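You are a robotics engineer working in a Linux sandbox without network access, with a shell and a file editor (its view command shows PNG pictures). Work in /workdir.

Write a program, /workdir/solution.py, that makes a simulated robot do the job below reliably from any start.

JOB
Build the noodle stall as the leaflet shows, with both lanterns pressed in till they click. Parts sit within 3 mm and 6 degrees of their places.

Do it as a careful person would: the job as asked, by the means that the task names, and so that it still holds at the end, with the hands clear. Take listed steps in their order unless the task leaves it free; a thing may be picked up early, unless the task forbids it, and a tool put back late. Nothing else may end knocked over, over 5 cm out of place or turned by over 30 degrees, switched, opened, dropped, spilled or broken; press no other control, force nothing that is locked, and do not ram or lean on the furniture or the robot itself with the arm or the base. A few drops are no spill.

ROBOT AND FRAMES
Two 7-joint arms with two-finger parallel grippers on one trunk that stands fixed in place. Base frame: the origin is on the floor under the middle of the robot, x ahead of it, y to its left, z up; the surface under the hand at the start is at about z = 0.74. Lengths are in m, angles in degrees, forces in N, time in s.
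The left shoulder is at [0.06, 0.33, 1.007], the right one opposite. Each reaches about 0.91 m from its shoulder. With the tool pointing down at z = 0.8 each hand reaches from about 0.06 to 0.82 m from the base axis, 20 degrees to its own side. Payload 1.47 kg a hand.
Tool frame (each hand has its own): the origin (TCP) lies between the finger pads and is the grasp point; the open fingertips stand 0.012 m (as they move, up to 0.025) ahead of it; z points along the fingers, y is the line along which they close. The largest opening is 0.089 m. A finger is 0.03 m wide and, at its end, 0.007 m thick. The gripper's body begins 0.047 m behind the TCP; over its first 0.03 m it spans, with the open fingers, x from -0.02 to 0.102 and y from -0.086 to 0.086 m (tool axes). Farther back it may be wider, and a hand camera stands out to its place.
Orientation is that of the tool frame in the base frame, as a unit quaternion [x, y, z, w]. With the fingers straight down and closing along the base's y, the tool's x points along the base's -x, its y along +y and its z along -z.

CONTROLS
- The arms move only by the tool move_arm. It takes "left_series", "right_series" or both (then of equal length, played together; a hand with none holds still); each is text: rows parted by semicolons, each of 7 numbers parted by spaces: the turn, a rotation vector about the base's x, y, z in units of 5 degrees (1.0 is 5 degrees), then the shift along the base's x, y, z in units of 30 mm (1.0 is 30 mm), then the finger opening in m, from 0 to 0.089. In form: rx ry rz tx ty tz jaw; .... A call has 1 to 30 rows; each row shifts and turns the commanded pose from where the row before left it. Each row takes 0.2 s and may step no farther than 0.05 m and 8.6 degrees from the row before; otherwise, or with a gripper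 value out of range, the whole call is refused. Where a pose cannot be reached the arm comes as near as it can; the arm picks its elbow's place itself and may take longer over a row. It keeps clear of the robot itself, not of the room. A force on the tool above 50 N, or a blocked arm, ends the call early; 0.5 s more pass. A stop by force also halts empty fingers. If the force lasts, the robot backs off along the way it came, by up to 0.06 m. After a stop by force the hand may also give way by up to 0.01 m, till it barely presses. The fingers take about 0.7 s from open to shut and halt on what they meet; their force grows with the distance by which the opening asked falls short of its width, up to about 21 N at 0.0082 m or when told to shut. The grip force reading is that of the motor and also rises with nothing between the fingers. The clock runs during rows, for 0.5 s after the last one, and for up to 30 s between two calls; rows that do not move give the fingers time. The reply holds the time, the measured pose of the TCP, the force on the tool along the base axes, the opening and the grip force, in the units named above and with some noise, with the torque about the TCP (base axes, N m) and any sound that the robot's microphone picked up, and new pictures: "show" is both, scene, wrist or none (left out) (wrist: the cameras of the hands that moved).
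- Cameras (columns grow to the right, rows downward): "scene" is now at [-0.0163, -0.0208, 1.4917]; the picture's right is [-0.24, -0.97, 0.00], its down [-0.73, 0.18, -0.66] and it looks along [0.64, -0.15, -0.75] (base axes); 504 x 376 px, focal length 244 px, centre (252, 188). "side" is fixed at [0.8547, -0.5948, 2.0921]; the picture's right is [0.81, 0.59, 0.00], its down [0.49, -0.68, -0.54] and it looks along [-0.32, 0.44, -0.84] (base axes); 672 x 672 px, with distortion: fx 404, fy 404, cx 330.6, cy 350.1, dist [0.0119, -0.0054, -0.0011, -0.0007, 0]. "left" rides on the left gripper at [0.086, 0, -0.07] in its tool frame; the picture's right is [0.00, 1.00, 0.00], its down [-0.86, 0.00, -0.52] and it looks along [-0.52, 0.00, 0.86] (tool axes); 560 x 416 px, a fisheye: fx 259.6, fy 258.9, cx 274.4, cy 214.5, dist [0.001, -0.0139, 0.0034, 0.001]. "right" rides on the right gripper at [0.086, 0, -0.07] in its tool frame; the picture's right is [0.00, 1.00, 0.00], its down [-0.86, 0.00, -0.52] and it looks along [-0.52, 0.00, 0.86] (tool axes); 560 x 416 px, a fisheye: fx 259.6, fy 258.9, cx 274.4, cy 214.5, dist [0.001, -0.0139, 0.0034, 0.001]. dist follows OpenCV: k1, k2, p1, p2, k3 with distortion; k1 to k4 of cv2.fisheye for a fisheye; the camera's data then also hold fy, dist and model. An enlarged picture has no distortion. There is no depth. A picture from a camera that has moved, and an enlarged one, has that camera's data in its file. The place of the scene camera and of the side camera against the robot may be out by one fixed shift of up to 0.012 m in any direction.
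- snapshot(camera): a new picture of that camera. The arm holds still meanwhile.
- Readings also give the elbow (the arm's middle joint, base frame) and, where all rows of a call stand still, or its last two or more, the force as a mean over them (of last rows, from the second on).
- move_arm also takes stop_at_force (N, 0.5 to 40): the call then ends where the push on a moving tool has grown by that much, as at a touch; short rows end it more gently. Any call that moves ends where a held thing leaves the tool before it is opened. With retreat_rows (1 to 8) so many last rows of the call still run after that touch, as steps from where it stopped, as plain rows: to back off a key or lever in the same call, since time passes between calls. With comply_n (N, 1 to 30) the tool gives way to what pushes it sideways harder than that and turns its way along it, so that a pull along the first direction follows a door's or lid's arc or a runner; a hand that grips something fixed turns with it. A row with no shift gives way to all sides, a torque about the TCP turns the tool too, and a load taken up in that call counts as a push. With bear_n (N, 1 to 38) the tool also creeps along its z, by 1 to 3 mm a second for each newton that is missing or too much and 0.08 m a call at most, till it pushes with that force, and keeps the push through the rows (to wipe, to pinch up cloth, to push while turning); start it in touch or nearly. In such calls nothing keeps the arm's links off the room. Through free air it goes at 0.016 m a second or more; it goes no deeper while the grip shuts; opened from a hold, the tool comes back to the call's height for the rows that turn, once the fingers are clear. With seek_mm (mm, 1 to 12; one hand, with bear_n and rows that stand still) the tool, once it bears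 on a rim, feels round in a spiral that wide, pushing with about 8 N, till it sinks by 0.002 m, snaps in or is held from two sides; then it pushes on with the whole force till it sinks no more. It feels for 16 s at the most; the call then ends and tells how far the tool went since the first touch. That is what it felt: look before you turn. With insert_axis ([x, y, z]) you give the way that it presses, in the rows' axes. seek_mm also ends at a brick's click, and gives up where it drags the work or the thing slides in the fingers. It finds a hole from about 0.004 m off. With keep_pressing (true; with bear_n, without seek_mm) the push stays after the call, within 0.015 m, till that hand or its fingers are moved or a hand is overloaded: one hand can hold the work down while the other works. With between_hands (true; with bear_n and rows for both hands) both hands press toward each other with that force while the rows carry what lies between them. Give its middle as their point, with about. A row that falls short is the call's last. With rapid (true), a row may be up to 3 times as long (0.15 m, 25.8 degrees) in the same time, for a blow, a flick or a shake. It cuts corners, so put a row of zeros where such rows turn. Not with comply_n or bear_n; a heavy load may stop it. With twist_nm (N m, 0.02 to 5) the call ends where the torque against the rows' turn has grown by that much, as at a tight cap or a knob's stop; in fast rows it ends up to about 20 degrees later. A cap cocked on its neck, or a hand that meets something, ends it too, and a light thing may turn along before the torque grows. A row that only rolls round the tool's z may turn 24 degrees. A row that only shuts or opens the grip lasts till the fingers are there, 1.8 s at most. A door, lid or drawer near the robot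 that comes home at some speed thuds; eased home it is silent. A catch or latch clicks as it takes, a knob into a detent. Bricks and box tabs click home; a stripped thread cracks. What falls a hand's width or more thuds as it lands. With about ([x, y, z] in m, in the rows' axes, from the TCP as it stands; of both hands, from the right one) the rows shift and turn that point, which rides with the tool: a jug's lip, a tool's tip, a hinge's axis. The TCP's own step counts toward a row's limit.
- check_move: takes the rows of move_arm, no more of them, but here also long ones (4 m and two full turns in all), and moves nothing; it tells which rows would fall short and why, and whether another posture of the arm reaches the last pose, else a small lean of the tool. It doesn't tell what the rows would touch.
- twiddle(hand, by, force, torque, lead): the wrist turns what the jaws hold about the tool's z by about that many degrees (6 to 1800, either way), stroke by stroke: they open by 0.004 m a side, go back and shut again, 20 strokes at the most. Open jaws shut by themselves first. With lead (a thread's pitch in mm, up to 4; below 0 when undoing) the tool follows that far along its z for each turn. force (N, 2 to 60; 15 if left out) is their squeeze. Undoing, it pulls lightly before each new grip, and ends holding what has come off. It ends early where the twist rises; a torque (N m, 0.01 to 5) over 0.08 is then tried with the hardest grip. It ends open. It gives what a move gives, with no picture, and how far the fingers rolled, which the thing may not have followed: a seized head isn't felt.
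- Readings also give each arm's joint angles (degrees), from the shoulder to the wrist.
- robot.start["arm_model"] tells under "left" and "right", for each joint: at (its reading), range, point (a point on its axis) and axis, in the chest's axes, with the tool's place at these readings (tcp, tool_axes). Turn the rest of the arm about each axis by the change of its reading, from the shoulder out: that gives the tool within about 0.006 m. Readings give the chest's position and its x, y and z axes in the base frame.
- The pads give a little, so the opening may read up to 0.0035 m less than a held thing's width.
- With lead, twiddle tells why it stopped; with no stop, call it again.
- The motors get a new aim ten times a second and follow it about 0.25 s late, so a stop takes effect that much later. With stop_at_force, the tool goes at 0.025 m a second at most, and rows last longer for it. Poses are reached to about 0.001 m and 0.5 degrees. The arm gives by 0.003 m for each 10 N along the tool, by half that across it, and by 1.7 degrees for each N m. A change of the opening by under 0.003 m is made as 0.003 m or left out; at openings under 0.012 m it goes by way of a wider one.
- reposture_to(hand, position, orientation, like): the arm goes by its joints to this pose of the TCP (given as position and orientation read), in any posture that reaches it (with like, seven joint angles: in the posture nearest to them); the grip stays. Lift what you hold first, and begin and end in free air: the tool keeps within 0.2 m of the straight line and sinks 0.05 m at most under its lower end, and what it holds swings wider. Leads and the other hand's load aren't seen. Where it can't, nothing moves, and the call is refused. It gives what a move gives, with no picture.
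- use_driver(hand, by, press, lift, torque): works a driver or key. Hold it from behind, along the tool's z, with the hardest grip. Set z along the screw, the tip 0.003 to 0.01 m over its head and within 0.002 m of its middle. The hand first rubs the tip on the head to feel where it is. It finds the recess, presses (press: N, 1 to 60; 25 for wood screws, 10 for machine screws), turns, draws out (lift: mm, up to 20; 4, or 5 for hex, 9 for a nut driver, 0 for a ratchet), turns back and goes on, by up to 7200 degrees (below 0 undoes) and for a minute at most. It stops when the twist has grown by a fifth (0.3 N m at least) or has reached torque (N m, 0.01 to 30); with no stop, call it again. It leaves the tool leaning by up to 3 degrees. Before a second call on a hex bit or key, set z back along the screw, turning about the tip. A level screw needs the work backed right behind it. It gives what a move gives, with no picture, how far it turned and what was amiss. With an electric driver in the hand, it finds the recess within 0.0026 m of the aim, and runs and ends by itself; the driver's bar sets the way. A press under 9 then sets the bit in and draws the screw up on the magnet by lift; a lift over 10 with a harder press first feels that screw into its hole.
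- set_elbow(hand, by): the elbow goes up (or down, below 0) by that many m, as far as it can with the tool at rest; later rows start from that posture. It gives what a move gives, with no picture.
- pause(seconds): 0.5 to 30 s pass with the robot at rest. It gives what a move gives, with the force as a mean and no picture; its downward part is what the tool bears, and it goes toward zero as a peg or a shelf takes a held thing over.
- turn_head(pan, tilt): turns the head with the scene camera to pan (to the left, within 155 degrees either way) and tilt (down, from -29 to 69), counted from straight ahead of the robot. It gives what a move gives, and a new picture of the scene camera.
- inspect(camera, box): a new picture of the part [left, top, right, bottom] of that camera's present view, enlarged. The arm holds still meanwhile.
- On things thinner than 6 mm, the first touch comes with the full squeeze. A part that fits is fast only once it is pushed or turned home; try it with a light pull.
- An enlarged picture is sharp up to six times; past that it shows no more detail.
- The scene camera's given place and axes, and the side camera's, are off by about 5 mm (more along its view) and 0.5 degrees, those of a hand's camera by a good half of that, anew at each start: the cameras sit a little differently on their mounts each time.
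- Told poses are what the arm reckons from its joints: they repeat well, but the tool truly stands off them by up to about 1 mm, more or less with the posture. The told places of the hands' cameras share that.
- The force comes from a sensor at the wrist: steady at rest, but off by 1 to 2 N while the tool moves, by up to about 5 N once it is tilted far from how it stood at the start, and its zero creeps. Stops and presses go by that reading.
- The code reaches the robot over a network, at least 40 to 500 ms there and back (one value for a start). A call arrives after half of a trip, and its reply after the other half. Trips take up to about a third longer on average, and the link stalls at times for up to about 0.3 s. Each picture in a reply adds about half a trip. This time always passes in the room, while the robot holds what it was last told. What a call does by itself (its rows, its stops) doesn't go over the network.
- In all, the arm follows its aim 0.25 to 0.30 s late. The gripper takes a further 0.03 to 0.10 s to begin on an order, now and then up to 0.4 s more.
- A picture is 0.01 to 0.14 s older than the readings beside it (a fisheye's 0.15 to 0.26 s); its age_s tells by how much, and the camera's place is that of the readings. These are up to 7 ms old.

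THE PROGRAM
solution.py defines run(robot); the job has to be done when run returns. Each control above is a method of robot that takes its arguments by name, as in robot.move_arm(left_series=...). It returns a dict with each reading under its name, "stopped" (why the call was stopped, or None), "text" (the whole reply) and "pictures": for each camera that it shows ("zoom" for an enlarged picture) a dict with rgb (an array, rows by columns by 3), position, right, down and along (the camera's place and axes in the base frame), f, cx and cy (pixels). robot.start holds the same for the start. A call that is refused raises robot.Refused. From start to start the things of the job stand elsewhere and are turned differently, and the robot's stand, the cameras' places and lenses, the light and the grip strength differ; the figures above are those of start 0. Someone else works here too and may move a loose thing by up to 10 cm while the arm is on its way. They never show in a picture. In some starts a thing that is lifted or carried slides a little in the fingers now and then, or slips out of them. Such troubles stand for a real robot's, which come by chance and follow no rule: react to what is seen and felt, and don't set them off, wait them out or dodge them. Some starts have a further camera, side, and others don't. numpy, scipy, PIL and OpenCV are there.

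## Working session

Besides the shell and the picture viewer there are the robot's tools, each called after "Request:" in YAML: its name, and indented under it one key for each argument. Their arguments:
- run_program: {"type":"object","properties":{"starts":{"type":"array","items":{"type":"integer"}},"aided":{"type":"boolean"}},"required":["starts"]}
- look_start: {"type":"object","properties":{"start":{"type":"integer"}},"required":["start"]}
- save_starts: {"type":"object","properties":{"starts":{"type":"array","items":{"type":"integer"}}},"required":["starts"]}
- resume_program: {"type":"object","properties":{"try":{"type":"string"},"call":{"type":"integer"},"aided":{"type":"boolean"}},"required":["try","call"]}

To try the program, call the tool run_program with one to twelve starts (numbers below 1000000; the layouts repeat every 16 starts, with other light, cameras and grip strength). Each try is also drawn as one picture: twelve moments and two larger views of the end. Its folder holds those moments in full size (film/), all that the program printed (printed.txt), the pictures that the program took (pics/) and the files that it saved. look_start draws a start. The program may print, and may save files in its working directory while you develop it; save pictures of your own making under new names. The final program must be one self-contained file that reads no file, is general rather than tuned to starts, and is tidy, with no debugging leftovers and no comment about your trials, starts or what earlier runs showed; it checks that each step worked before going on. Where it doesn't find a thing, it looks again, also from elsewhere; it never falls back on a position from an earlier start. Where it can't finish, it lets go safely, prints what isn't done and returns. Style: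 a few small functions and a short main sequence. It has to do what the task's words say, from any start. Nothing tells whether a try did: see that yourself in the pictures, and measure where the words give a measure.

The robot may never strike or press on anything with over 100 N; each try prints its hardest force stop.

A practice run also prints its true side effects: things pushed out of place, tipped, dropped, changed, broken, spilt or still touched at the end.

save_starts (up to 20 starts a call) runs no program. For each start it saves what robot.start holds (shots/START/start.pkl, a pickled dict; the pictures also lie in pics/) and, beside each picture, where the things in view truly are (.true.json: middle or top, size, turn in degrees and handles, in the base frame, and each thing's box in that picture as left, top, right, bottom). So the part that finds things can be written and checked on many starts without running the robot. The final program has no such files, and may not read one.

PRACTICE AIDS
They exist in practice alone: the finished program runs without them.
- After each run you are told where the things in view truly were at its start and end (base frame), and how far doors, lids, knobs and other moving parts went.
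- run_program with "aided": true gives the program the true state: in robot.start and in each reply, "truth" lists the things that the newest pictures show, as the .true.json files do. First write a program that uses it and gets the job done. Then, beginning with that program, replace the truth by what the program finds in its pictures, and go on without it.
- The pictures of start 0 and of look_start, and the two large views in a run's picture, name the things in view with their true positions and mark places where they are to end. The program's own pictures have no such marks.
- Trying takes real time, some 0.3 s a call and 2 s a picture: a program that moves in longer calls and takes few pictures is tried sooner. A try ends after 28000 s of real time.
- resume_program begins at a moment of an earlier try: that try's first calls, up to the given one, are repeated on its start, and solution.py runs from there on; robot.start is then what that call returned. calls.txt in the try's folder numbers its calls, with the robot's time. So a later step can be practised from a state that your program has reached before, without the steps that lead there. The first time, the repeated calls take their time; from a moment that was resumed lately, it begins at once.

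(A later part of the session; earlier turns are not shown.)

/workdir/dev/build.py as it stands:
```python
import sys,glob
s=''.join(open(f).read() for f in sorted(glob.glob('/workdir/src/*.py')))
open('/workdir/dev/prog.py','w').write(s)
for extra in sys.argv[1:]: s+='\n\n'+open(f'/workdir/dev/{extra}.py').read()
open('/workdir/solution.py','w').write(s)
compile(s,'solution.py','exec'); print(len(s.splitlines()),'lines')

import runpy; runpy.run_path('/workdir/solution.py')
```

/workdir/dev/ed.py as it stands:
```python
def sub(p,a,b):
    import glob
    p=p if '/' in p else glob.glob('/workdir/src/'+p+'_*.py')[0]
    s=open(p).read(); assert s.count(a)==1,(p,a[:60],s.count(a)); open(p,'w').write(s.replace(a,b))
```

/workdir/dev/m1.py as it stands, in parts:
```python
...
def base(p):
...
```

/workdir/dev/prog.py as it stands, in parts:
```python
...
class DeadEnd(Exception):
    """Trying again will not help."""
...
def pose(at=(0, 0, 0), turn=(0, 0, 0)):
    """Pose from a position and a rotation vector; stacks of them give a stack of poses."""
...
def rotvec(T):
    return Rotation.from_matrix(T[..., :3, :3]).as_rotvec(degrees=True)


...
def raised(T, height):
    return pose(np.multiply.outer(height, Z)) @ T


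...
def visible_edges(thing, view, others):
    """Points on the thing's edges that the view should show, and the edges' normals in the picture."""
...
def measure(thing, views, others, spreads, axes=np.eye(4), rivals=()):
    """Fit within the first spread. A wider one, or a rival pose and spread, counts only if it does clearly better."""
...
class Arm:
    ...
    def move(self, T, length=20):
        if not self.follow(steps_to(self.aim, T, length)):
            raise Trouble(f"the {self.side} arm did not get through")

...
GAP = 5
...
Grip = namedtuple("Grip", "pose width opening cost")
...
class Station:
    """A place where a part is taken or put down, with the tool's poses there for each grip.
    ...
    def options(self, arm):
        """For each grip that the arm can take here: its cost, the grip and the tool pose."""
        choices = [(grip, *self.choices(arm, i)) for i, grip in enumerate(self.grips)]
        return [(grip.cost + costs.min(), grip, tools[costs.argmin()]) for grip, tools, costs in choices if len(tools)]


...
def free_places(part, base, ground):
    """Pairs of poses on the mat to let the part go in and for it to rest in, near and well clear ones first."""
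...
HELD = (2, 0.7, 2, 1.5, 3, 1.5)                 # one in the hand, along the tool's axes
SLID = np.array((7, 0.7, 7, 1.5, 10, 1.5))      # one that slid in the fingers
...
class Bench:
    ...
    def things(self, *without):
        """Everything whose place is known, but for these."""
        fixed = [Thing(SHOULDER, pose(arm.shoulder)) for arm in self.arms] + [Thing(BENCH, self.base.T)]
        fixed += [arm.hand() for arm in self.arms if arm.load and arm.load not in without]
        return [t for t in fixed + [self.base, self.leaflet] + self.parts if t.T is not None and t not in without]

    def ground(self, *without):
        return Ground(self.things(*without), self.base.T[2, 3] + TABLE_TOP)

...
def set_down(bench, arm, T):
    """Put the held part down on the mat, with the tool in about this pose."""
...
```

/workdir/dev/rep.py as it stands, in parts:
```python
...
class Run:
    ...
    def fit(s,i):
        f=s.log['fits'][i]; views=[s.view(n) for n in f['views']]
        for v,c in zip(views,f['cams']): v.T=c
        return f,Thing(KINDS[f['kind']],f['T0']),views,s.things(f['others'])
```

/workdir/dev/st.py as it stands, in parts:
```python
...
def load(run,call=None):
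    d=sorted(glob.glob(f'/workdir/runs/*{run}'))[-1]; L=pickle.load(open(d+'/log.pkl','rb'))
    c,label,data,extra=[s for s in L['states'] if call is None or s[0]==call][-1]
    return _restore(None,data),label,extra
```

```bash
cd /workdir/dev; cat debug.py; cat fits.py; cat end.py; grep -n "" ../runs/047_start86/debug.txt | sed -n 60,140p | cut -c1-220
```

```text
# ======================================================= DEVELOPMENT ONLY
import pickle, time, traceback, base64
np.set_printoptions(precision=2, suppress=True, linewidth=200)
_LOG = dict(views=[], fits=[], finds=[], states=[]); _S = dict(clock=0, t0=time.time(), bench=None, depth=0, zoom=0, calls=0)
_F = []
def _say(*a):
    if not _F: _F.append(open('debug.txt', 'w'))
    print(f"[{_S['clock']:.0f}|{_S['calls']}]", *a, file=_F[0], flush=True)
def _rel(T):
    B = _S['bench'].base.T
    T = T if B is None else inv(B) @ T
    return f"{T[:3,3].round(1)} tilt {min(angle(T[:3,2],Z),angle(T[:3,2],-Z)):.1f} yaw {np.degrees(np.arctan2(T[1,0],T[0,0])):.1f}"
def _off(part, goal):
    G = part.aligned(goal); return f"foot {(part.T - G)[:3, 3]} rot {rotvec(part.T @ inv(G))}"
def _wrap(owner, name):
    def deco(f):
        old = owner[name] if isinstance(owner, dict) else getattr(owner, name)
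        new = lambda *a, **k: f(old, *a, **k)
        owner.__setitem__(name, new) if isinstance(owner, dict) else setattr(owner, name, new)
    return deco
_G = globals()
class _Abort(BaseException): pass
class _Proxy:
    def __init__(s, r): s.r, s.start, s.Refused = r, r.start, r.Refused
    def __getattr__(s, n):
        def call(**k):
            _S['calls'] += 1
            if _S['clock'] > 2300: raise _Abort
            try: reply = getattr(s.r, n)(**k)
            except s.Refused as e: _S['text'] = f'REFUSED {e}'; _say('  REFUSED', n, str(e)[:150]); raise
            _S['clock'] = reply.get('clock', _S['clock']); _S['text'] = reply['text']; return reply
        return call
def _state(things): return [(t.kind.name, t.T.copy()) for t in things if t.T is not None]
def _slim(p): return {k: (v.shape if k == 'rgb' else np.asarray(v).tolist()) for k, v in p.items()}
def _fat(p): return dict(p, rgb=np.zeros(p['rgb']))
def _dump(b):
    arms = [{k: (_slim(v) if k == 'lens' else b.parts.index(v) if k == 'load' and v else v) for k, v in vars(a).items() if k not in ('robot', 'reply')} for a in b.arms]
    return pickle.dumps(dict(arms=arms, busy=b.busy and b.busy.side, head=(_slim(b.head.lens), b.head.drift), base=b.base.T, leaflet=b.leaflet.T, parts=[(p.T, p.goal, p.lost) for p in b.parts], origins=[p.origin for p in b.parts], calls=_S['calls']))
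def _restore(robot, data):
    d = pickle.loads(data); b = Bench.__new__(Bench); b.head, b.arms = Head.__new__(Head), []; vars(b.head).update(robot=robot, lens=_fat(d['head'][0]), drift=d['head'][1])
    b.base, b.leaflet, b.parts = Thing(BASE, d['base']), Thing(LEAFLET, d['leaflet']), [Thing(k) for k, _ in PACKED]
    for p, (T, goal, *lost) in zip(b.parts, d['parts']): p.T, p.goal, p.lost = T, goal, any(lost)
    for p, T in zip(b.parts, d.get('origins', ())): p.origin = T
    for a in d['arms']:
        arm = Arm.__new__(Arm); arm.bias = a['force']; arm.span = a['width']; arm.joints = np.array([0, 0, 0, 0, 0, 90, 0]); arm.turn_sign = 1 if a['side'] == 'right' else -1; vars(arm).update(a, robot=robot, lens=_fat(a['lens']), load=None if a['load'] is None else b.parts[a['load']]); b.arms.append(arm)
    b.busy = next((a for a in b.arms if a.side == d['busy']), None); _S.update(bench=b, calls=d['calls']); return b
def _mark(label, *extra): _LOG['states'].append((_S['calls'], label, _dump(_S['bench']), extra))
@_wrap(Bench, '__init__')
def _(old, s, robot): _S['bench'] = s; old(s, robot)
@_wrap(Arm, 'read')
def _(old, s, reply):
    old(s, reply); s.reply = reply
    extra = [l for l in reply['text'].split('\n') if not l.startswith(('clock', 'left_', 'right_', 'chest', 'head', 'stopped')) and 'joints allow' not in l]
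    if reply['stopped'] and 'as was asked' not in reply['stopped'] or extra: _say('    !', (reply['stopped'] or '').split('hand): ')[-1][:110], '|', ' / '.join(extra)[:200])
@_wrap(Arm, 'follow')
def _(old, s, path, **k):
    ok = old(s, path, **k); d = (s.T - path[-1])[:3, 3]
    if ok and not k and norm(d) > 1.8: _say('      off by', d, s.reply[s.side + '_joint angles'])
    if not ok and not k: _say('    follow failed', s.side, 'want', _rel(path[-1]), 'at', _rel(s.T), s.reply[s.side + '_joint angles'], s.force)
    return ok
@_wrap(Arm, 'reaches')
def _(old, s, path):
    r = old(s, path)
    if not r and _S.get('nr') != _S['calls'] - 1: _say('      no reach', _S.get('text', '').replace('\n', ' ')[:150])
    if not r: _S['nr'] = _S['calls']
    return r
@_wrap(Bench, 'travel')
def _(old, s, arm, *a):
    old(s, arm, *a); j = np.array(arm.reply[arm.side + '_joint angles'])
    if arm.load or abs(j[[0, 2, 4]]).max() > 110 or j[5] < 15: _say('      joints', arm.side, j.round())
@_wrap(Arm, 'lift_elbow')
def _(old, s):
    T = s.T; j = s.reply[s.side + '_joint angles'] if hasattr(s, 'reply') else 0; old(s)
    if norm((s.T - T)[:3, 3]) > 1.5 or T is not s.T and 'reach' in s.text: _say('      elbow moved tool', (s.T - T)[:3, 3], j, s.reply[s.side + '_joint angles'])
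@_wrap(Arm, 'lower')
def _(old, s, distance, force, *a):
    z = s.T[2, 3]; r = old(s, distance, force, *a)
    if r or s.load: _say(f'    lower {distance:.1f} F{force}: went {z - s.T[2, 3]:.1f} hit {r} f {s.force}', s.load and _rel(s.load.T) or '')
    return r
@_wrap(Arm, 'seek')
def _(old, s, *a):
    T = s.T; r = old(s, *a); _say('    seek', a, 'went', (s.T - T)[:3, 3], 'f', s.force, s.load and _rel(s.load.T) or ''); return r
@_wrap(Arm, 'press')
def _(old, s, *a):
    T = s.T; r = old(s, *a); _say('    press', a, 'went', (s.T - T)[:3, 3], 'f', s.force, s.load and _rel(s.load.T) or ''); return r
@_wrap(Arm, 'relax')
def _(old, s, *a):
    T, f = s.T, s.force; r = old(s, *a)
    if s.T is not T: _say('      relax from f', f, 'went', (s.T - T)[:3, 3], rotvec(s.T @ inv(T)))
@_wrap(Arm, 'grip')
def _(old, s, w):
    old(s, w)
    if w < s.width - 1.5 or w == 0: _say('    shut', s.side, f'{s.width:.1f}', _rel(s.T), 'roll', round(s.roll), 'f', s.force)
@_wrap(Arm, 'correct')
def _(old, s, change):
    T = _S['bench'].base.T; old(s, change); d = (change @ T - T)[:3, 3]
    if norm(d) > 1.5: _say('    corrected', s.side, d, rotvec(change))
@_wrap(_G, 'enlarge')
def _(old, robot, camera, *a):
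    p = old(robot, camera, *a); p['n'] = _S['zoom']; p['call'] = _S['calls']; _S['zoom'] += 1; return p
@_wrap(View, '__init__')
def _(old, s, picture, *a):
    old(s, picture, *a); s.n = picture.get('n')
    b = _S['bench']; arm = b.busy or b.arms[0]
    _LOG['views'].append(dict(picture={k: v for k, v in picture.items() if k != 'rgb'}, camera=s.T, tool=arm.T, width=[round(arm.width)]))
@_wrap(_G, 'fit')
def _(old, thing, views, others, spread, *a, **k):
    T0 = thing.T.copy(); cams = [v.T.copy() for v in views]; r = old(thing, views, others, spread, *a, **k)
    if not _S['depth']:
        _LOG['fits'].append(dict(kind=thing.kind.name, T0=T0, T=thing.T.copy(), views=[v.n for v in views], cams=cams, others=_state(others), spread=spread, a=a, k=k, r=r))
        d = carry(thing.T, thing.kind.hub) - carry(T0, thing.kind.hub)
        if r < 0.62 or thing.kind is not BASE and (norm(d) > 0.6 or norm(rotvec(thing.T @ inv(T0))) > 1.2):
            _say(f"  fit#{len(_LOG['fits'])-1}", thing.kind.name, [v.n for v in views], f"{r:.2f}", 'moved', d.round(1), rotvec(thing.T @ inv(T0)).round(1))
    return r
@_wrap(Bench, 'find')
def _(old, s, thing, views, *a):
    others = _state(s.things(thing)); _S['depth'] += 1
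    try: r = old(s, thing, views, *a)
    finally: _S['depth'] -= 1
    _LOG['finds'].append(dict(kind=thing.kind.name, T=thing.T, views=[v.n for v in views], others=others))
    _say(f"  find#{len(_LOG['finds'])-1}", thing.kind.name, views[-1].n, r and _rel(thing.T)); return r
@_wrap(_G, 'best_fit')
def _(old, *a):
    _S['depth'] += 1
    try: return old(*a)
    finally: _S['depth'] -= 1
@_wrap(Bench, 'calibrate')
def _(old, s, arm, *a):
    old(s, arm, *a); _say('calibrated', arm.side, arm.correction[:3, 3], rotvec(arm.correction), 'base', s.base.T[:3, 3], rotvec(s.base.T))
@_wrap(_G, 'build_in')
def _(old, b, kind, goal):
    _say('STEP', kind.name, _rel(goal)); _mark('step')
    try: old(b, kind, goal)
    except DeadEnd as e:
        _say('  DEADEND', e); print('DEADEND', e)
        if b.busy and b.busy.load or not _G.get('_GO_ON'): raise
        _S['skipped'] = _S.get('skipped', 0) + 1
        if _S['skipped'] > 2: raise
    for part in b.parts:
        if part.goal is goal: _say('  DONE', kind.name, _off(Thing(kind, _LOG['fits'][-1]['T']), goal))
@_wrap(_G, 'insert')
def _(old, b, arm, seat, *a):
    _mark('insert', seat); return old(b, arm, seat, *a)
@_wrap(_G, 'back_off')
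def _(old, b, *a):
    old(b, *a); _mark('mishap')
@_wrap(_G, 'choose')
def _(old, *a):
    t = time.time(); m, part = old(*a)
    if m.cost > 9 or not m.final: _say('  plan', part.kind.name, _rel(part.T), f'cost {m.cost:.1f} final {m.final} {time.time() - t:.0f}s')
    return m, part
@_wrap(Arm, 'untwist')
def _(old, s):
    j = s.joints; old(s); _say('      untwist', s.side, j.round(), s.joints.round())
@_wrap(_G, 'sight')
def _(old, b, arm, seat):
    r = old(b, arm, seat); _say('  sight', _off(arm.load, r), '| seat', (r - seat)[:3, 3] if arm.load.kind.bearer else ''); return r
@_wrap(Trouble, '__init__')
def _(old, s, *a):
    old(s, *a); _say('  TROUBLE', *a); _S['troubles'] = _S.get('troubles', 0) + 1
    if _S['troubles'] > 7: raise _Abort
@_wrap(_G, 'run')
def _(old, robot):
    try: (_G.get('_resumed') or old)(_Proxy(robot))
    except (Trouble, DeadEnd) as e: print("ENDED", e)
    except _Abort: print("ABORTED")
    except Exception: print(traceback.format_exc()[-900:])
    finally:
        _LOG['end'] = _state(_S['bench'].things()) if _S['bench'].base.T is not None else []
        pickle.dump(_LOG, open('log.pkl', 'wb')); _say('end', f"{time.time()-_S['t0']:.0f}s real")
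# fits.py RUN cols i j k ...: overlays of the last view of these fits (append v for all views, z for a crop on the part)
from rep import *
r=Run(sys.argv[1]); ims=[]
for a in sys.argv[3:]:
    f,t,views,others=r.fit(int(re.sub(r'\D','',a))); t.T=f['T']
    for v in (views if 'v' in a else views[-1:]):
        im=overlay(P,v,[t]+[o for o in others if o.kind is BASE and 'b' in a],others+[t],f"{a} {f['kind']} {f['r']:.2f}",gamma=0.6)
        ims.append(im)
sheet(ims,int(sys.argv[2]),sc=float(__import__('os').environ.get('SC',1)))
# end.py RUN...: the last close views of each run
from rep import *
ims=[]
for d in [d for a in sys.argv[1:] for d in sorted(glob.glob(f'/workdir/runs/*{a}*'))]:
    name=d.split('/')[-1]; r=Run(name); f=[f for f in r.log['fits'] if f['kind']=='sign']
    ns=f[-1]['views'] if f else sorted(r.v)[-3:]
    for n in ns[-2:]:
        im=(255*(r.view(n).rgb/255)**0.7).astype(np.uint8); cv2.putText(im,name,(4,14),0,.5,(255,0,255)); ims.append(im)
sheet(ims,4,sc=0.7)
60:[320|146]   sight foot [ 0.43 -0.3   0.76] rot [-0.81  1.7  -0.04] | seat 
61:[330|154]   fit#62 stool [47, 48, 49, 50] 0.88 moved [-1.4 -0.4 -0.1] [ 1.  -1.5 -0. ]
62:[330|154]   DONE stool foot [ 0.   -0.08  0.66] rot [ 0.17  0.21 -0.09]
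63:[330|154] STEP stool [-87.  46. -12.] tilt 0.0 yaw -0.0
64:[342|157]   fit#63 stool [51] 0.85 moved [ 0.4 -0.7  0.6] [-0.8  0.4  0. ]
65:[351|161]     shut right 24.0 [ 118.  -235.6   28.9] tilt 10.1 yaw -31.6 roll 31 f [ 0.4 -0.2  0.4]
66:[353|162]       off by [-0.11  0.21  1.98] [-19.7, 51.7, 21.1, 65.6, -12.4, 74.1, 30.9]
67:[364|165]       joints right [-28.  22.  62. 125. -39.  50. -76.]
68:[364|169]   fit#68 stool [52, 53, 54, 55] 0.81 moved [ 0.4 -0.9 -0.9] [ 0.5 -0.2 -0. ]
69:[364|169]   sight foot [ 0.4  -0.56 33.73] rot [ 0.51  0.19 -0.07] | seat 
70:[370|171]     lower 17.1 F6: went 17.5 hit False f [0.8 0.1 0.3] [-87.5  45.4   4.1] tilt 0.4 yaw 165.4
71:[377|174]     lower 21.3 F6: went 17.0 hit True f [0.7 0.1 0.3] [-87.1  45.8 -11.6] tilt 0.2 yaw 164.9
72:[377|178]   fit#73 stool [56, 57, 58, 59] 0.83 moved [ 1.  -1.  -0.2] [-0.1 -0.2  0.1]
73:[377|178]   sight foot [ 0.68 -0.83  0.45] rot [-0.11 -0.26 -0.09] | seat 
74:[387|186]   fit#78 stool [60, 61, 62, 63] 0.86 moved [-0.6  0.5  0.5] [-0.1  0.   0.1]
75:[387|186]   DONE stool foot [ 0.11 -0.37  0.92] rot [-0.24 -0.25 -0.01]
76:[387|186] STEP stool [-87. -46. -12.] tilt 0.0 yaw -0.0
77:[387|186]   plan stool [ 109.1 -310.2  -25.8] tilt 0.9 yaw -2.9 cost 10.6 final True 3s
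78:[411|195]     shut right 23.5 [ 113.  -304.6   26.8] tilt 20.7 yaw 56.7 roll -45 f [0.3 0.1 0.4]
79:[420|198]       joints right [-18.  24.  36. 110.  -8.  70.  21.]
80:[420|202]   sight foot [-0.64 -1.64 38.85] rot [ 0.13 -0.57  0.01] | seat 
81:[426|204]     lower 12.7 F6: went 12.3 hit False f [0.5 0.2 0.4] [-87.5 -46.2  14.8] tilt 0.3 yaw -59.7
82:[426|208]   fit#89 stool [69, 70, 71, 72] 0.78 moved [-0.7 -0.2 -0. ] [-0.1  0.4 -0.8]
83:[426|208]   sight foot [-1.25 -0.34 26.48] rot [ 0.22  0.23 -0.09] | seat 
84:[432|210]     lower 9.6 F6: went 10.5 hit False f [0.4 0.3 0.2] [-87.6 -47.1   4. ] tilt 0.3 yaw -59.7
85:[434|212]       off by [-1.22 -1.62 -0.49] [-19.1, 26.7, 36.7, 110.7, -10.3, 67.2, 22.3]
86:[442|215]     lower 21.2 F6: went 16.7 hit True f [-0.3  0.2  0.6] [-87.7 -46.5 -11.4] tilt 0.4 yaw -60.1
87:[442|219]   fit#94 stool [73, 74, 75, 76] 0.69 moved [ 1.4  0.3 -0.1] [ 0.1 -0.2  0.1]
88:[442|219]   fit#96 stool [75, 76] 0.77 moved [ 4.5  0.1 -2.5] [  0.2 -11.7  -0. ]
89:[442|219]   fit#97 stool [73, 74, 75, 76] 0.92 moved [ 0.  -0.   0.4] [  0.3 -12.4   0.1]
90:[442|219]   sight foot [18.61  0.05  1.74] rot [  0.11 -24.06   0.03] | seat 
91:[448|224]   fit#101 stool [77, 78, 79, 80] 0.38 moved [-2.  -0.3  0.4] [-0.4  1.7 -0.1]
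92:[448|224]   fit#102 stool [77, 78, 79, 80] 0.43 moved [-2.6 -0.3  2.3] [ 0.8 -1.2  0.6]
93:[448|224]   fit#103 stool [79, 80] 0.70 moved [-4.6 -0.2  2.4] [ 0.1 -6.5  0.1]
94:[448|224]   fit#104 stool [77, 78, 79, 80] 0.41 moved [ 0.3 -0.3 -0.3] [ 0.4 -2.3  0.2]
95:[448|224]   fit#105 stool [79, 80] 0.70 moved [-4.6 -0.2  2.5] [ 0.1 -6.5  0.1]
96:[448|224]   fit#106 stool [77, 78, 79, 80] 0.40 moved [ 0.3 -0.4 -0.4] [ 0.5 -2.2  0.2]
97:[448|224]   fit#107 stool [79, 80] 0.65 moved [-0.4 -0.3  4. ] [ 0.2 -6.5  0. ]
98:[448|224]   fit#108 stool [77, 78, 79, 80] 0.43 moved [-1.  -0.   0.8] [-0.1  1.2 -0.1]
99:[448|224]   fit#109 stool [79, 80] 0.42 moved [ 5.2 -0.   4.2] [-0.2 -2.2 -0.1]
100:[448|224]   fit#110 stool [77, 78, 79, 80] 0.33 moved [-1.3 -0.2  1.3] [ 0.6 -0.6  0.3]
101:[448|224]   fit#111 stool [79, 80] 0.68 moved [13.5  0.1 -0.8] [-0.1 -1.9  0. ]
102:[448|224]   sight foot [34.12 -0.02  0.06] rot [ -0.06 -26.32   0.05] | seat 
103:[455|226]     lower 0.0 F6: went -0.1 hit False f [ 0.1 -0.1  0.1] [-87.4 -45.2   5.2] tilt 0.3 yaw -59.8
104:[465|231]     lower 20.7 F6: went 20.9 hit False f [0.3 0.1 0.2] [-87.1 -45.8 -16.2] tilt 0.3 yaw -59.8
105:[465|235]   fit#116 stool [81, 82, 83, 84] 0.34 moved [-0.1  0.1 -1.2] [ 0.1 -1.5 -0. ]
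106:[465|235]   fit#117 stool [81, 82, 83, 84] 0.37 moved [-0.1  0.  -0.3] [ 0.1 -0.5 -0. ]
107:[465|235]   fit#118 stool [83, 84] 0.46 moved [11.2  0.3  8.3] [0.1 1.6 0.2]
108:[465|235]   fit#119 stool [81, 82, 83, 84] 0.51 moved [-0.2  0.1 -0.7] [ 0.4 -2.  -0. ]
109:[465|235]   fit#120 stool [83, 84] 0.45 moved [11.4  0.1  8.3] [-0.   4.1 -0. ]
110:[465|235]   fit#121 stool [81, 82, 83, 84] 0.42 moved [-2.3  0.1 -0.8] [ 0.2 -0.7 -0.1]
111:[465|235]   fit#122 stool [83, 84] 0.48 moved [-1.9  0.3 -1.4] [-0.  -5.7 -0.1]
112:[465|235]   fit#123 stool [81, 82, 83, 84] 0.51 moved [0.  0.3 0. ] [-0.2  0.  -0. ]
113:[465|235]   fit#124 stool [83, 84] 0.42 moved [-0.7  0.1  4.1] [ 0.3 -0.7  0. ]
114:[465|235]   fit#125 stool [81, 82, 83, 84] 0.49 moved [-0.4  0.1  0.1] [ 0.1 -0.8 -0. ]
115:[465|235]   fit#126 stool [83, 84] 0.49 moved [ 4.7 -0.3  2.7] [ 0.3 -7.3 -0.2]
116:[465|235]   fit#127 stool [81, 82, 83, 84] 0.56 moved [ 0.3 -0.2 -0.1] [-0.  -0.6 -0. ]
117:[465|235]   TROUBLE the stool is not to be seen in the hand
118:[471|237]       no reach right hand would fall short: row 10, 11, 12, 13, 14, 15, 16, 17, 18 (row 10: the arm is stretched; short by 0.019 m and 3.0 degrees; no clear posture 
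119:[488|256]       no reach right hand would fall short: row 20, 21, 22 (row 20: the arm is stretched; short by 0.02 m and 6.0 degrees; no clear posture reaches the last pose fro
120:[488|271]   TROUBLE there is no free way for the right arm
121:[500|273]     !  | heard: thud, thud, thud, thud
122:[500|273]       joints right [-55. -38.  20. 135.  -4.  81.  91.]
123:[500|274]   fit#128 stool [85] 0.09 moved [ 0.6 -0.  -0.1] [ 0.  -0.1  0.1]
124:[500|274]   fit#129 stool [85] 0.09 moved [ 0.   0.3 -0.3] [ 0.  -0.1  0.5]
125:[500|274]   fit#130 stool [85] 0.10 moved [-3.2 -1.4  0.9] [-0.1 -0.8  3.9]
126:[500|274]   fit#131 stool [85] 0.10 moved [ 0.  -0.4 -0.1] [-0.1 -0.1  0.1]
127:[507|276]       off by [ 0.15  1.15 -1.44] [-73.2, -20.5, -18.6, 150.6, 28.8, 72.9, 106.1]
128:[507|276]       joints right [-73. -20. -19. 151.  29.  73. 106.]
129:[507|277]   find#10 stool 86 False
130:[521|280]       off by [ 0.69  1.27 -1.23] [-18.0, -24.0, -8.2, 142.5, -14.2, 68.6, -49.4]
131:[521|280]       joints right [-18. -24.  -8. 142. -14.  69. -49.]
132:[521|281]   find#11 stool 87 False
133:[531|284]       joints right [-52. -14. -18. 137.  16.  73.  59.]
134:[531|285]   find#12 stool 88 False
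135:[540|287]       joints right [-37. -15.   7. 136. -10.  53.  51.]
136:[540|288]   find#13 stool 89 False
137:[548|290]       joints right [-23.  -9.  15. 127.   7.  72.  49.]
138:[548|291]   find#14 stool 90 False
139:[557|293]       off by [ 0.03 -1.85  0.84] [-32.0, 21.1, 10.3, 95.2, -6.2, 52.0, 55.4]
140:[557|293]       joints right [-32.  21.  10.  95.  -6.  52.  55.]
```

```bash
cd /workdir/dev; python3 fits.py 047_start86 4 94v 97v; ls -la ../v.png
```

```text
-rw-r--r-- 1 agent agent 3084498 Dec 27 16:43 ../v.png
```

View /workdir/v.png

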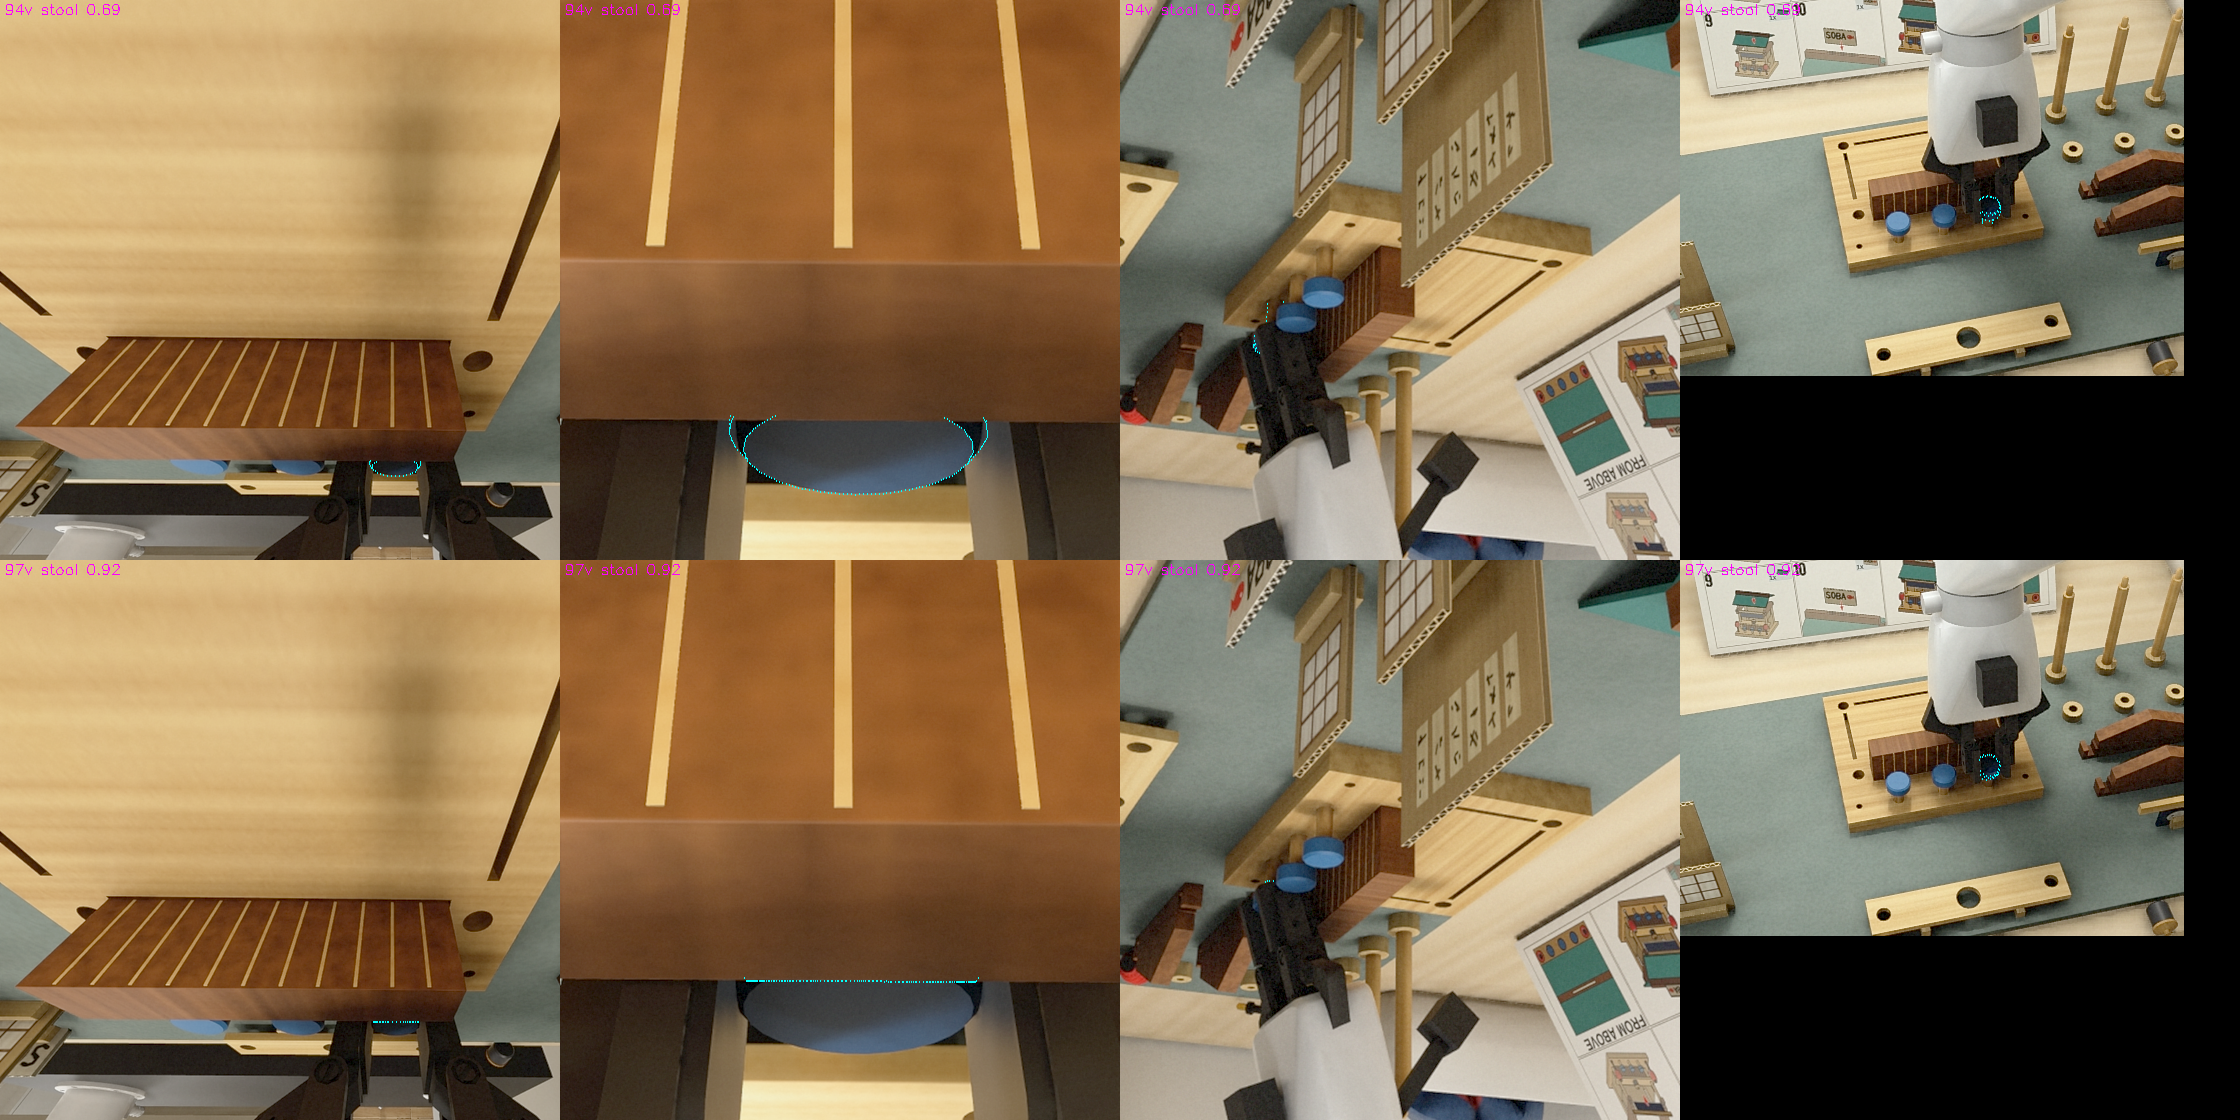

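```bash
cd /workdir/dev; cat rep.py | head -60; cat > t60.py <<'EOF'
from rep import *
for d in sorted(glob.glob('/workdir/runs/04[1257]_*')):
    name=d.split('/')[-1]
    try: r=Run(name)
    except Exception as e: continue
    F=r.log['fits']
    for i,f in enumerate(F):
        if f['kind'] in('base','leaflet') or len(f['a'])==0: continue
        sp=np.array(f['spread'],float)
        if sp[0]<6 or i+1>=len(F): continue
        # wide fit followed by a narrow one
        g=F[i+1]; j=i
        while j>0 and not (np.array(F[j]['spread'])[0]<3 and F[j-1]['kind']!=f['kind']): j-=1
        if g['r']-0.07<=F[j]['r']: continue
        _,t,views,others=r.fit(i+1)
        def shown(T):
            t.T=T; return [min(len(P.visible_edges(t,v,others)[0]),100) for v in views]
        a,b=shown(F[j]['T0']),shown(g['T'])
        print(name,i+1,f['kind'],f"{F[j]['r']:.2f}->{g['r']:.2f}",a,b,f"{sum(b)/max(sum(a),1):.2f}",f"rot {np.linalg.norm(P.rotvec(g['T']@np.linalg.inv(F[j]['T0']))):.0f}")
EOF
timeout 550 python3 t60.py
```

```text
import sys,glob,pickle,time,re; sys.path.insert(0,'/workdir/dev')
import prog as P; from prog import *; from show import *
from PIL import Image
np.set_printoptions(precision=2,suppress=True,linewidth=200)
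PL=[(465,-152),(365,-52),(415,-2),(315,-52),(415,-152),(265,-202),(365,-152),(415,-102),(415,-102),(365,-102),(265,-202),(365,-202),(365,-152),(415,-152),(315,-102),(415,-52)]
KINDS={k.name:k for k in vars(P).values() if isinstance(k,Kind)}; KINDS['base']=BASE; KINDS['hand']=gripper(10,10)
class R: pass
class Run:
    def __init__(s,name):
        s.dir=sorted(glob.glob(f'/workdir/runs/*{name}'))[-1]; s.log=pickle.load(open(s.dir+'/log.pkl','rb')); s.start=int(s.dir.split('start')[-1])
        s.files=sorted(glob.glob(s.dir+'/pics/*zoom.png'),key=lambda f:int(re.findall(r'(\d+)_zoom',f)[0])); s.v={v['picture']['n']:v for v in s.log['views']}; s.files=s.files[len(s.files)-len(s.v):]
        s.true=pose((*(np.array(PL[s.start%16])+(210.2,-4.7)),767))
    def view(s,n,corr=None):
        v=s.v[n]; p=dict(v['picture'],rgb=np.array(Image.open(s.files[n]).convert('RGB')))
        w=v['width'][0] if v['width'] else 60
        return View(p,v['camera'] if 'camera' in v else camera_pose(p)@v['correction'],[Thing(gripper(w,w),v['tool'])] if v['tool'] is not None else [])
    def things(s,L): return [Thing(KINDS[n],T) for n,T in L]
    def fit(s,i):
        f=s.log['fits'][i]; views=[s.view(n) for n in f['views']]
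        for v,c in zip(views,f['cams']): v.T=c
        return f,Thing(KINDS[f['kind']],f['T0']),views,s.things(f['others'])
041_start64 328 gable beam 0.55->0.81 [100, 100, 100, 100] [100, 100, 100, 100] 1.00 rot 1
041_start64 330 gable beam 0.55->0.81 [100, 100, 100, 100] [100, 100, 100, 100] 1.00 rot 1
041_start64 414 sign 0.56->0.86 [100, 100, 92, 83] [100, 100, 100, 92] 1.05 rot 1
042_start57 208 post 0.72->0.81 [100, 100, 55, 26] [100, 100, 53, 22] 0.98 rot 2
042_start57 210 post 0.72->0.80 [100, 100, 55, 26] [100, 100, 53, 21] 0.98 rot 2
042_start58 247 post 0.73->0.81 [100, 100, 99, 48] [100, 100, 98, 45] 0.99 rot 1
042_start58 249 post 0.73->0.81 [100, 100, 99, 48] [100, 100, 98, 45] 0.99 rot 1
042_start60 74 stool 0.64->0.72 [59, 100, 33, 18] [60, 100, 34, 18] 1.01 rot 0
042_start60 76 stool 0.64->0.72 [59, 100, 33, 18] [58, 100, 34, 18] 1.00 rot 1
042_start60 144 window wall 0.77->0.84 [100, 100, 100, 53] [100, 100, 100, 54] 1.00 rot 0
042_start60 146 window wall 0.77->0.84 [100, 100, 100, 53] [100, 100, 100, 54] 1.00 rot 0
042_start67 440 roof 0.54->0.61 [100, 100, 100, 100] [100, 100, 100, 100] 1.00 rot 2
042_start67 442 roof 0.54->0.61 [100, 100, 100, 100] [100, 100, 100, 100] 1.00 rot 2
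045_start75 276 post 0.48->0.75 [100, 100, 100, 92] [100, 100, 74, 53] 0.83 rot 10
045_start75 278 post 0.48->0.75 [100, 100, 100, 92] [100, 100, 74, 53] 0.83 rot 10
045_start75 345 post 0.60->0.77 [100, 100, 100, 94] [100, 100, 94, 75] 0.94 rot 10
045_start75 347 post 0.60->0.78 [100, 100, 100, 94] [100, 100, 94, 75] 0.94 rot 10
045_start75 426 post 0.62->0.69 [100, 100, 100, 95] [100, 100, 94, 80] 0.95 rot 10
045_start75 435 post 0.64->0.76 [100, 100, 85, 88] [100, 100, 80, 81] 0.97 rot 7
045_start75 437 post 0.64->0.78 [100, 100, 85, 88] [100, 100, 80, 81] 0.97 rot 7
045_start75 495 post 0.61->0.79 [100, 100, 64, 83] [100, 100, 69, 53] 0.93 rot 7
045_start75 497 post 0.61->0.79 [100, 100, 64, 83] [100, 100, 69, 53] 0.93 rot 8
045_start76 181 window wall 0.63->0.75 [100, 100, 100, 77] [100, 100, 100, 77] 1.00 rot 1
045_start76 372 gable beam 0.54->0.89 [100, 100, 100, 100] [100, 100, 100, 100] 1.00 rot 7
047_start81 461 sign 0.77->0.86 [100, 100, 97, 99] [100, 100, 96, 100] 1.00 rot 0
047_start82 572 sign 0.69->0.77 [100, 100, 82, 44] [100, 100, 81, 44] 1.00 rot 1
047_start82 574 sign 0.69->0.77 [100, 100, 82, 44] [100, 100, 81, 44] 1.00 rot 1
047_start84 561 roof 0.74->0.81 [100, 100, 100, 100] [100, 100, 100, 100] 1.00 rot 1
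047_start84 565 roof 0.74->0.81 [100, 100, 100, 100] [100, 100, 100, 100] 1.00 rot 1
047_start85 183 window wall 0.68->0.82 [100, 100, 100, 100] [100, 100, 100, 100] 1.00 rot 3
047_start85 187 window wall 0.68->0.82 [100, 100, 100, 100] [100, 100, 100, 100] 1.00 rot 3
047_start86 97 stool 0.69->0.92 [40, 100, 21, 42] [31, 100, 4, 36] 0.84 rot 24
047_start86 112 stool 0.38->0.68 [76, 100, 16, 39] [0, 0, 45, 27] 0.31 rot 2
047_start86 119 stool 0.34->0.51 [0, 0, 61, 45] [0, 0, 49, 35] 0.79 rot 1
047_start86 121 stool 0.34->0.42 [0, 0, 61, 45] [0, 0, 50, 38] 0.83 rot 3
047_start86 123 stool 0.34->0.51 [0, 0, 61, 45] [0, 0, 47, 45] 0.87 rot 6
047_start86 125 stool 0.34->0.49 [0, 0, 61, 45] [0, 0, 41, 48] 0.84 rot 2
047_start86 127 stool 0.34->0.56 [0, 0, 61, 45] [0, 0, 21, 36] 0.54 rot 8
047_start88 83 menu wall 0.70->0.88 [100, 100, 100, 100] [100, 100, 100, 100] 1.00 rot 0
047_start89 184 window wall 0.62->0.75 [100, 100, 100, 87] [100, 100, 100, 78] 0.98 rot 3
047_start89 186 window wall 0.62->0.72 [100, 100, 100, 87] [100, 100, 100, 74] 0.97 rot 3
047_start89 188 window wall 0.62->0.75 [100, 100, 100, 87] [100, 100, 100, 78] 0.98 rot 3
047_start91 224 post 0.63->0.78 [100, 100, 78, 42] [100, 100, 77, 42] 1.00 rot 1
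047_start91 226 post 0.63->0.82 [100, 100, 78, 42] [100, 100, 78, 42] 1.00 rot 0
047_start91 228 post 0.63->0.76 [100, 100, 78, 42] [100, 100, 72, 45] 0.99 rot 1
047_start91 230 post 0.63->0.73 [100, 100, 78, 42] [100, 100, 71, 45] 0.99 rot 1
```

```bash
cd /workdir/dev; sed -i 's/min(len(P.visible_edges(t,v,others)\[0\]),100)/len(P.visible_edges(t,v,others)[0])/; s/        if g\[.r.\]-0.07<=F\[j\]\[.r.\]: continue/        if g["r"]-0.07<=F[j]["r"] or np.linalg.norm(P.rotvec(g["T"]@np.linalg.inv(F[j]["T0"])))<2.5: continue/; s/04\[1257\]_/04[0-7]_/' t60.py; timeout 550 python3 t60.py
```

```text
045_start75 276 post 0.48->0.75 [199, 240, 105, 92] [231, 279, 74, 53] 1.00 rot 10
045_start75 278 post 0.48->0.75 [199, 240, 105, 92] [231, 279, 74, 53] 1.00 rot 10
045_start75 345 post 0.60->0.77 [164, 184, 106, 94] [210, 236, 94, 75] 1.12 rot 10
045_start75 347 post 0.60->0.78 [164, 184, 106, 94] [210, 237, 94, 75] 1.12 rot 10
045_start75 426 post 0.62->0.69 [168, 206, 108, 95] [174, 211, 94, 80] 0.97 rot 10
045_start75 435 post 0.64->0.76 [184, 245, 85, 88] [214, 284, 80, 81] 1.09 rot 7
045_start75 437 post 0.64->0.78 [184, 245, 85, 88] [214, 282, 80, 81] 1.09 rot 7
045_start75 495 post 0.61->0.79 [190, 237, 64, 83] [215, 270, 69, 53] 1.06 rot 7
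045_start75 497 post 0.61->0.79 [190, 237, 64, 83] [215, 270, 69, 53] 1.06 rot 8
045_start76 372 gable beam 0.54->0.89 [426, 553, 361, 145] [400, 427, 327, 153] 0.88 rot 7
047_start85 183 window wall 0.68->0.82 [230, 380, 240, 156] [278, 459, 240, 153] 1.12 rot 3
047_start85 187 window wall 0.68->0.82 [230, 380, 240, 156] [278, 459, 240, 153] 1.12 rot 3
047_start86 97 stool 0.69->0.92 [40, 207, 21, 42] [31, 162, 4, 36] 0.75 rot 24
047_start86 121 stool 0.34->0.42 [0, 0, 61, 45] [0, 0, 50, 38] 0.83 rot 3
047_start86 123 stool 0.34->0.51 [0, 0, 61, 45] [0, 0, 47, 45] 0.87 rot 6
047_start86 127 stool 0.34->0.56 [0, 0, 61, 45] [0, 0, 21, 36] 0.54 rot 8
047_start89 184 window wall 0.62->0.75 [217, 294, 245, 87] [237, 320, 238, 78] 1.04 rot 3
047_start89 186 window wall 0.62->0.72 [217, 294, 245, 87] [237, 320, 238, 74] 1.03 rot 3
047_start89 188 window wall 0.62->0.75 [217, 294, 245, 87] [237, 320, 238, 78] 1.04 rot 3
```

```bash
cd /workdir/dev; cat ed.py; cat resume.py; cat s_one.py; python3 - <<'EOF'
from ed import sub
sub('c','''    """Fit within the first spread. A wider one, or a rival pose and spread, counts only if it does clearly better."""
    trials, best = [(thing.T, spread, 0.07 * bool(rank)) for rank, spread in enumerate(spreads)], (-1, thing.T)
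    for start, spread, handicap in trials + [(*rival, 0.14) for rival in rivals]:
        if best[0] < 0.78:
            thing.T = start
            fit(thing, views[-2:] if handicap else views, others, spread, axes)
            best = max(best, (fit(thing, views, others, spreads[0], axes) - handicap, thing.T), key=first)
    thing.T = best[1]
''','''    """Fit within the first spread. A wider one, or a rival pose and spread, counts only if it does clearly better.

    It does no better by hiding edges that the pictures do not bear out.
    """
    def shown():
        return sum(len(visible_edges(thing, view, others)[0]) for view in views) + 1

    trials = [(thing.T, spread, 0.07) for spread in spreads[1:]] + [(*rival, 0.14) for rival in rivals]
    fit(thing, views, others, spreads[0], axes)
    best, expected = (fit(thing, views, others, spreads[0], axes), thing.T), shown()
    for start, spread, handicap in trials:
        if best[0] < 0.78:
            thing.T = start
            fit(thing, views[-2:], others, spread, axes)
            support = fit(thing, views, others, spreads[0], axes) * min(shown() / expected, 1)
            best = max(best, (support - handicap, thing.T), key=first)
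    thing.T = best[1]
''')
sub('g','''    arm.hold = pose(offset[:3, 3] * (1, 0, 1), rotvec(offset) * Y) @ inv(move.here) @ part.T
''','''    arm.hold = arm.first_hold = pose(offset[:3, 3] * (1, 0, 1), rotvec(offset) * Y) @ inv(move.here) @ part.T
''')
sub('g','''    slips = [(raised(part.T, -depth), SLID) for depth in (7, 14, 21)]
    if measure(part, views, bench.things(part), (HELD, SLID, SLID * (2, 1, 2, 1, 2, 1)), arm.T, slips) < 0.5:
''','''    rivals = [(raised(part.T, -slip), SLID) for slip in (7, 14, 21)] + [(arm.T @ arm.first_hold, HELD)]
    if measure(part, views, bench.things(part), (HELD, SLID, SLID * (2, 1, 2, 1, 2, 1)), arm.T, rivals) < 0.5:
''')
sub('g','''def back_off(bench):
    """After a mishap: take the working hand straight up, and put what it holds back where it came from."""
''','''def put_back(bench, arm):
    """Put the held part down where it came from or, if the arm cannot get there, on a free place."""
    for T in islice(plan_put_back(arm, bench.base.T, bench.ground(arm.load)), 6):
        with suppress(Trouble):
            set_down(bench, arm, T)
        if not arm.load:
            return
    raise DeadEnd(f"there is no place to put the {arm.load.kind.name} down")


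def back_off(bench):
    """After a mishap: take the working hand straight up, and rid it of what it holds."""
''')
sub('g','''            with suppress(Trouble):
                set_down(bench, arm, raised(arm.load.origin, 3) @ inv(arm.hold))
''','''            put_back(bench, arm)
''')
sub('g','''    with suppress(Trouble):
        back_off(bench)
    with suppress''','''    with suppress(Trouble, DeadEnd):
        back_off(bench)
    with suppress''')
sub('e','''def hands_apart(one, other):''','''def plan_put_back(arm, base, ground):
    """Tool poses in which to let go of the held part: first where it came from, then at free places on the mat."""
    part, width = arm.load, round(arm.span)
    yield raised(part.origin, 3) @ inv(arm.hold)
    yield raised(part.origin, 3) @ inv(arm.first_hold)
    grips = [Grip(inv(arm.hold), width, width + 2 * GAP, 0)]
    for T, _ in free_places(part, base, ground):
        yield from (tool for _, _, tool in Station(part.kind, raised(T, 3), grips, ground).options(arm))


def hands_apart(one, other):''')
sub('a','from itertools import cycle, product','from itertools import cycle, islice, product')
EOF
grep -n "arm.bias = a" debug.py | head -2; python3 - <<'EOF'
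import pickle
L=pickle.load(open('/workdir/runs/047_start86/log.pkl','rb'))
print([(s[0],s[1]) for s in L['states']][:14])
EOF
```

```text
def sub(p,a,b):
    import glob
    p=p if '/' in p else glob.glob('/workdir/src/'+p+'_*.py')[0]
    s=open(p).read(); assert s.count(a)==1,(p,a[:60],s.count(a)); open(p,'w').write(s.replace(a,b))
# usage: resume.py RUN CALL [script]: builds solution.py to go on from the state marked at that call
import sys,glob,pickle,base64,subprocess
d=sorted(glob.glob(f'/workdir/runs/*{sys.argv[1]}'))[-1]; L=pickle.load(open(d+'/log.pkl','rb'))
c,label,data,extra=[s for s in L['states'] if s[0]==int(sys.argv[2])][-1]
body=open(f'/workdir/dev/{sys.argv[3]}.py').read() if len(sys.argv)>3 else '''
def _go(b, label, extra):
    if label == 'insert':
        part = b.busy.load; goal = min((b.base.T @ g for k, g in STEPS if k is part.kind), key=lambda g: norm(g[:3, 3] - extra[0][:3, 3])); insert(b, b.busy, Thing(part.kind, extra[0]).aligned(goal)); let_go(b, b.busy); part.goal = goal
    build(b)
'''
open('/workdir/dev/_r.py','w').write(body+f"\ndef _resumed(robot):\n    _go(_restore(robot, base64.b64decode({base64.b64encode(data)!r})), {label!r}, pickle.loads(base64.b64decode({base64.b64encode(pickle.dumps(extra))!r})))\n")
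subprocess.run(['python3','/workdir/dev/build.py','debug','_r'],check=True); print(d.split('/')[-1],c,label)
def _go(b, label, extra):
    kind, goal = unfinished(b)[0]; build_in(b, kind, goal)
45:        arm = Arm.__new__(Arm); arm.bias = a['force']; arm.span = a['width']; arm.joints = np.array([0, 0, 0, 0, 0, 90, 0]); arm.turn_sign = 1 if a['side'] == 'right' else -1; vars(arm).update(a, robot=robot, lens=_fat(a['lens']), load=None if a['load'] is None else b.parts[a['load']]); b.arms.append(arm)
[(77, 'step'), (89, 'insert'), (114, 'step'), (125, 'insert'), (154, 'step'), (162, 'insert'), (186, 'step'), (196, 'insert'), (271, 'mishap'), (377, 'mishap')]
```

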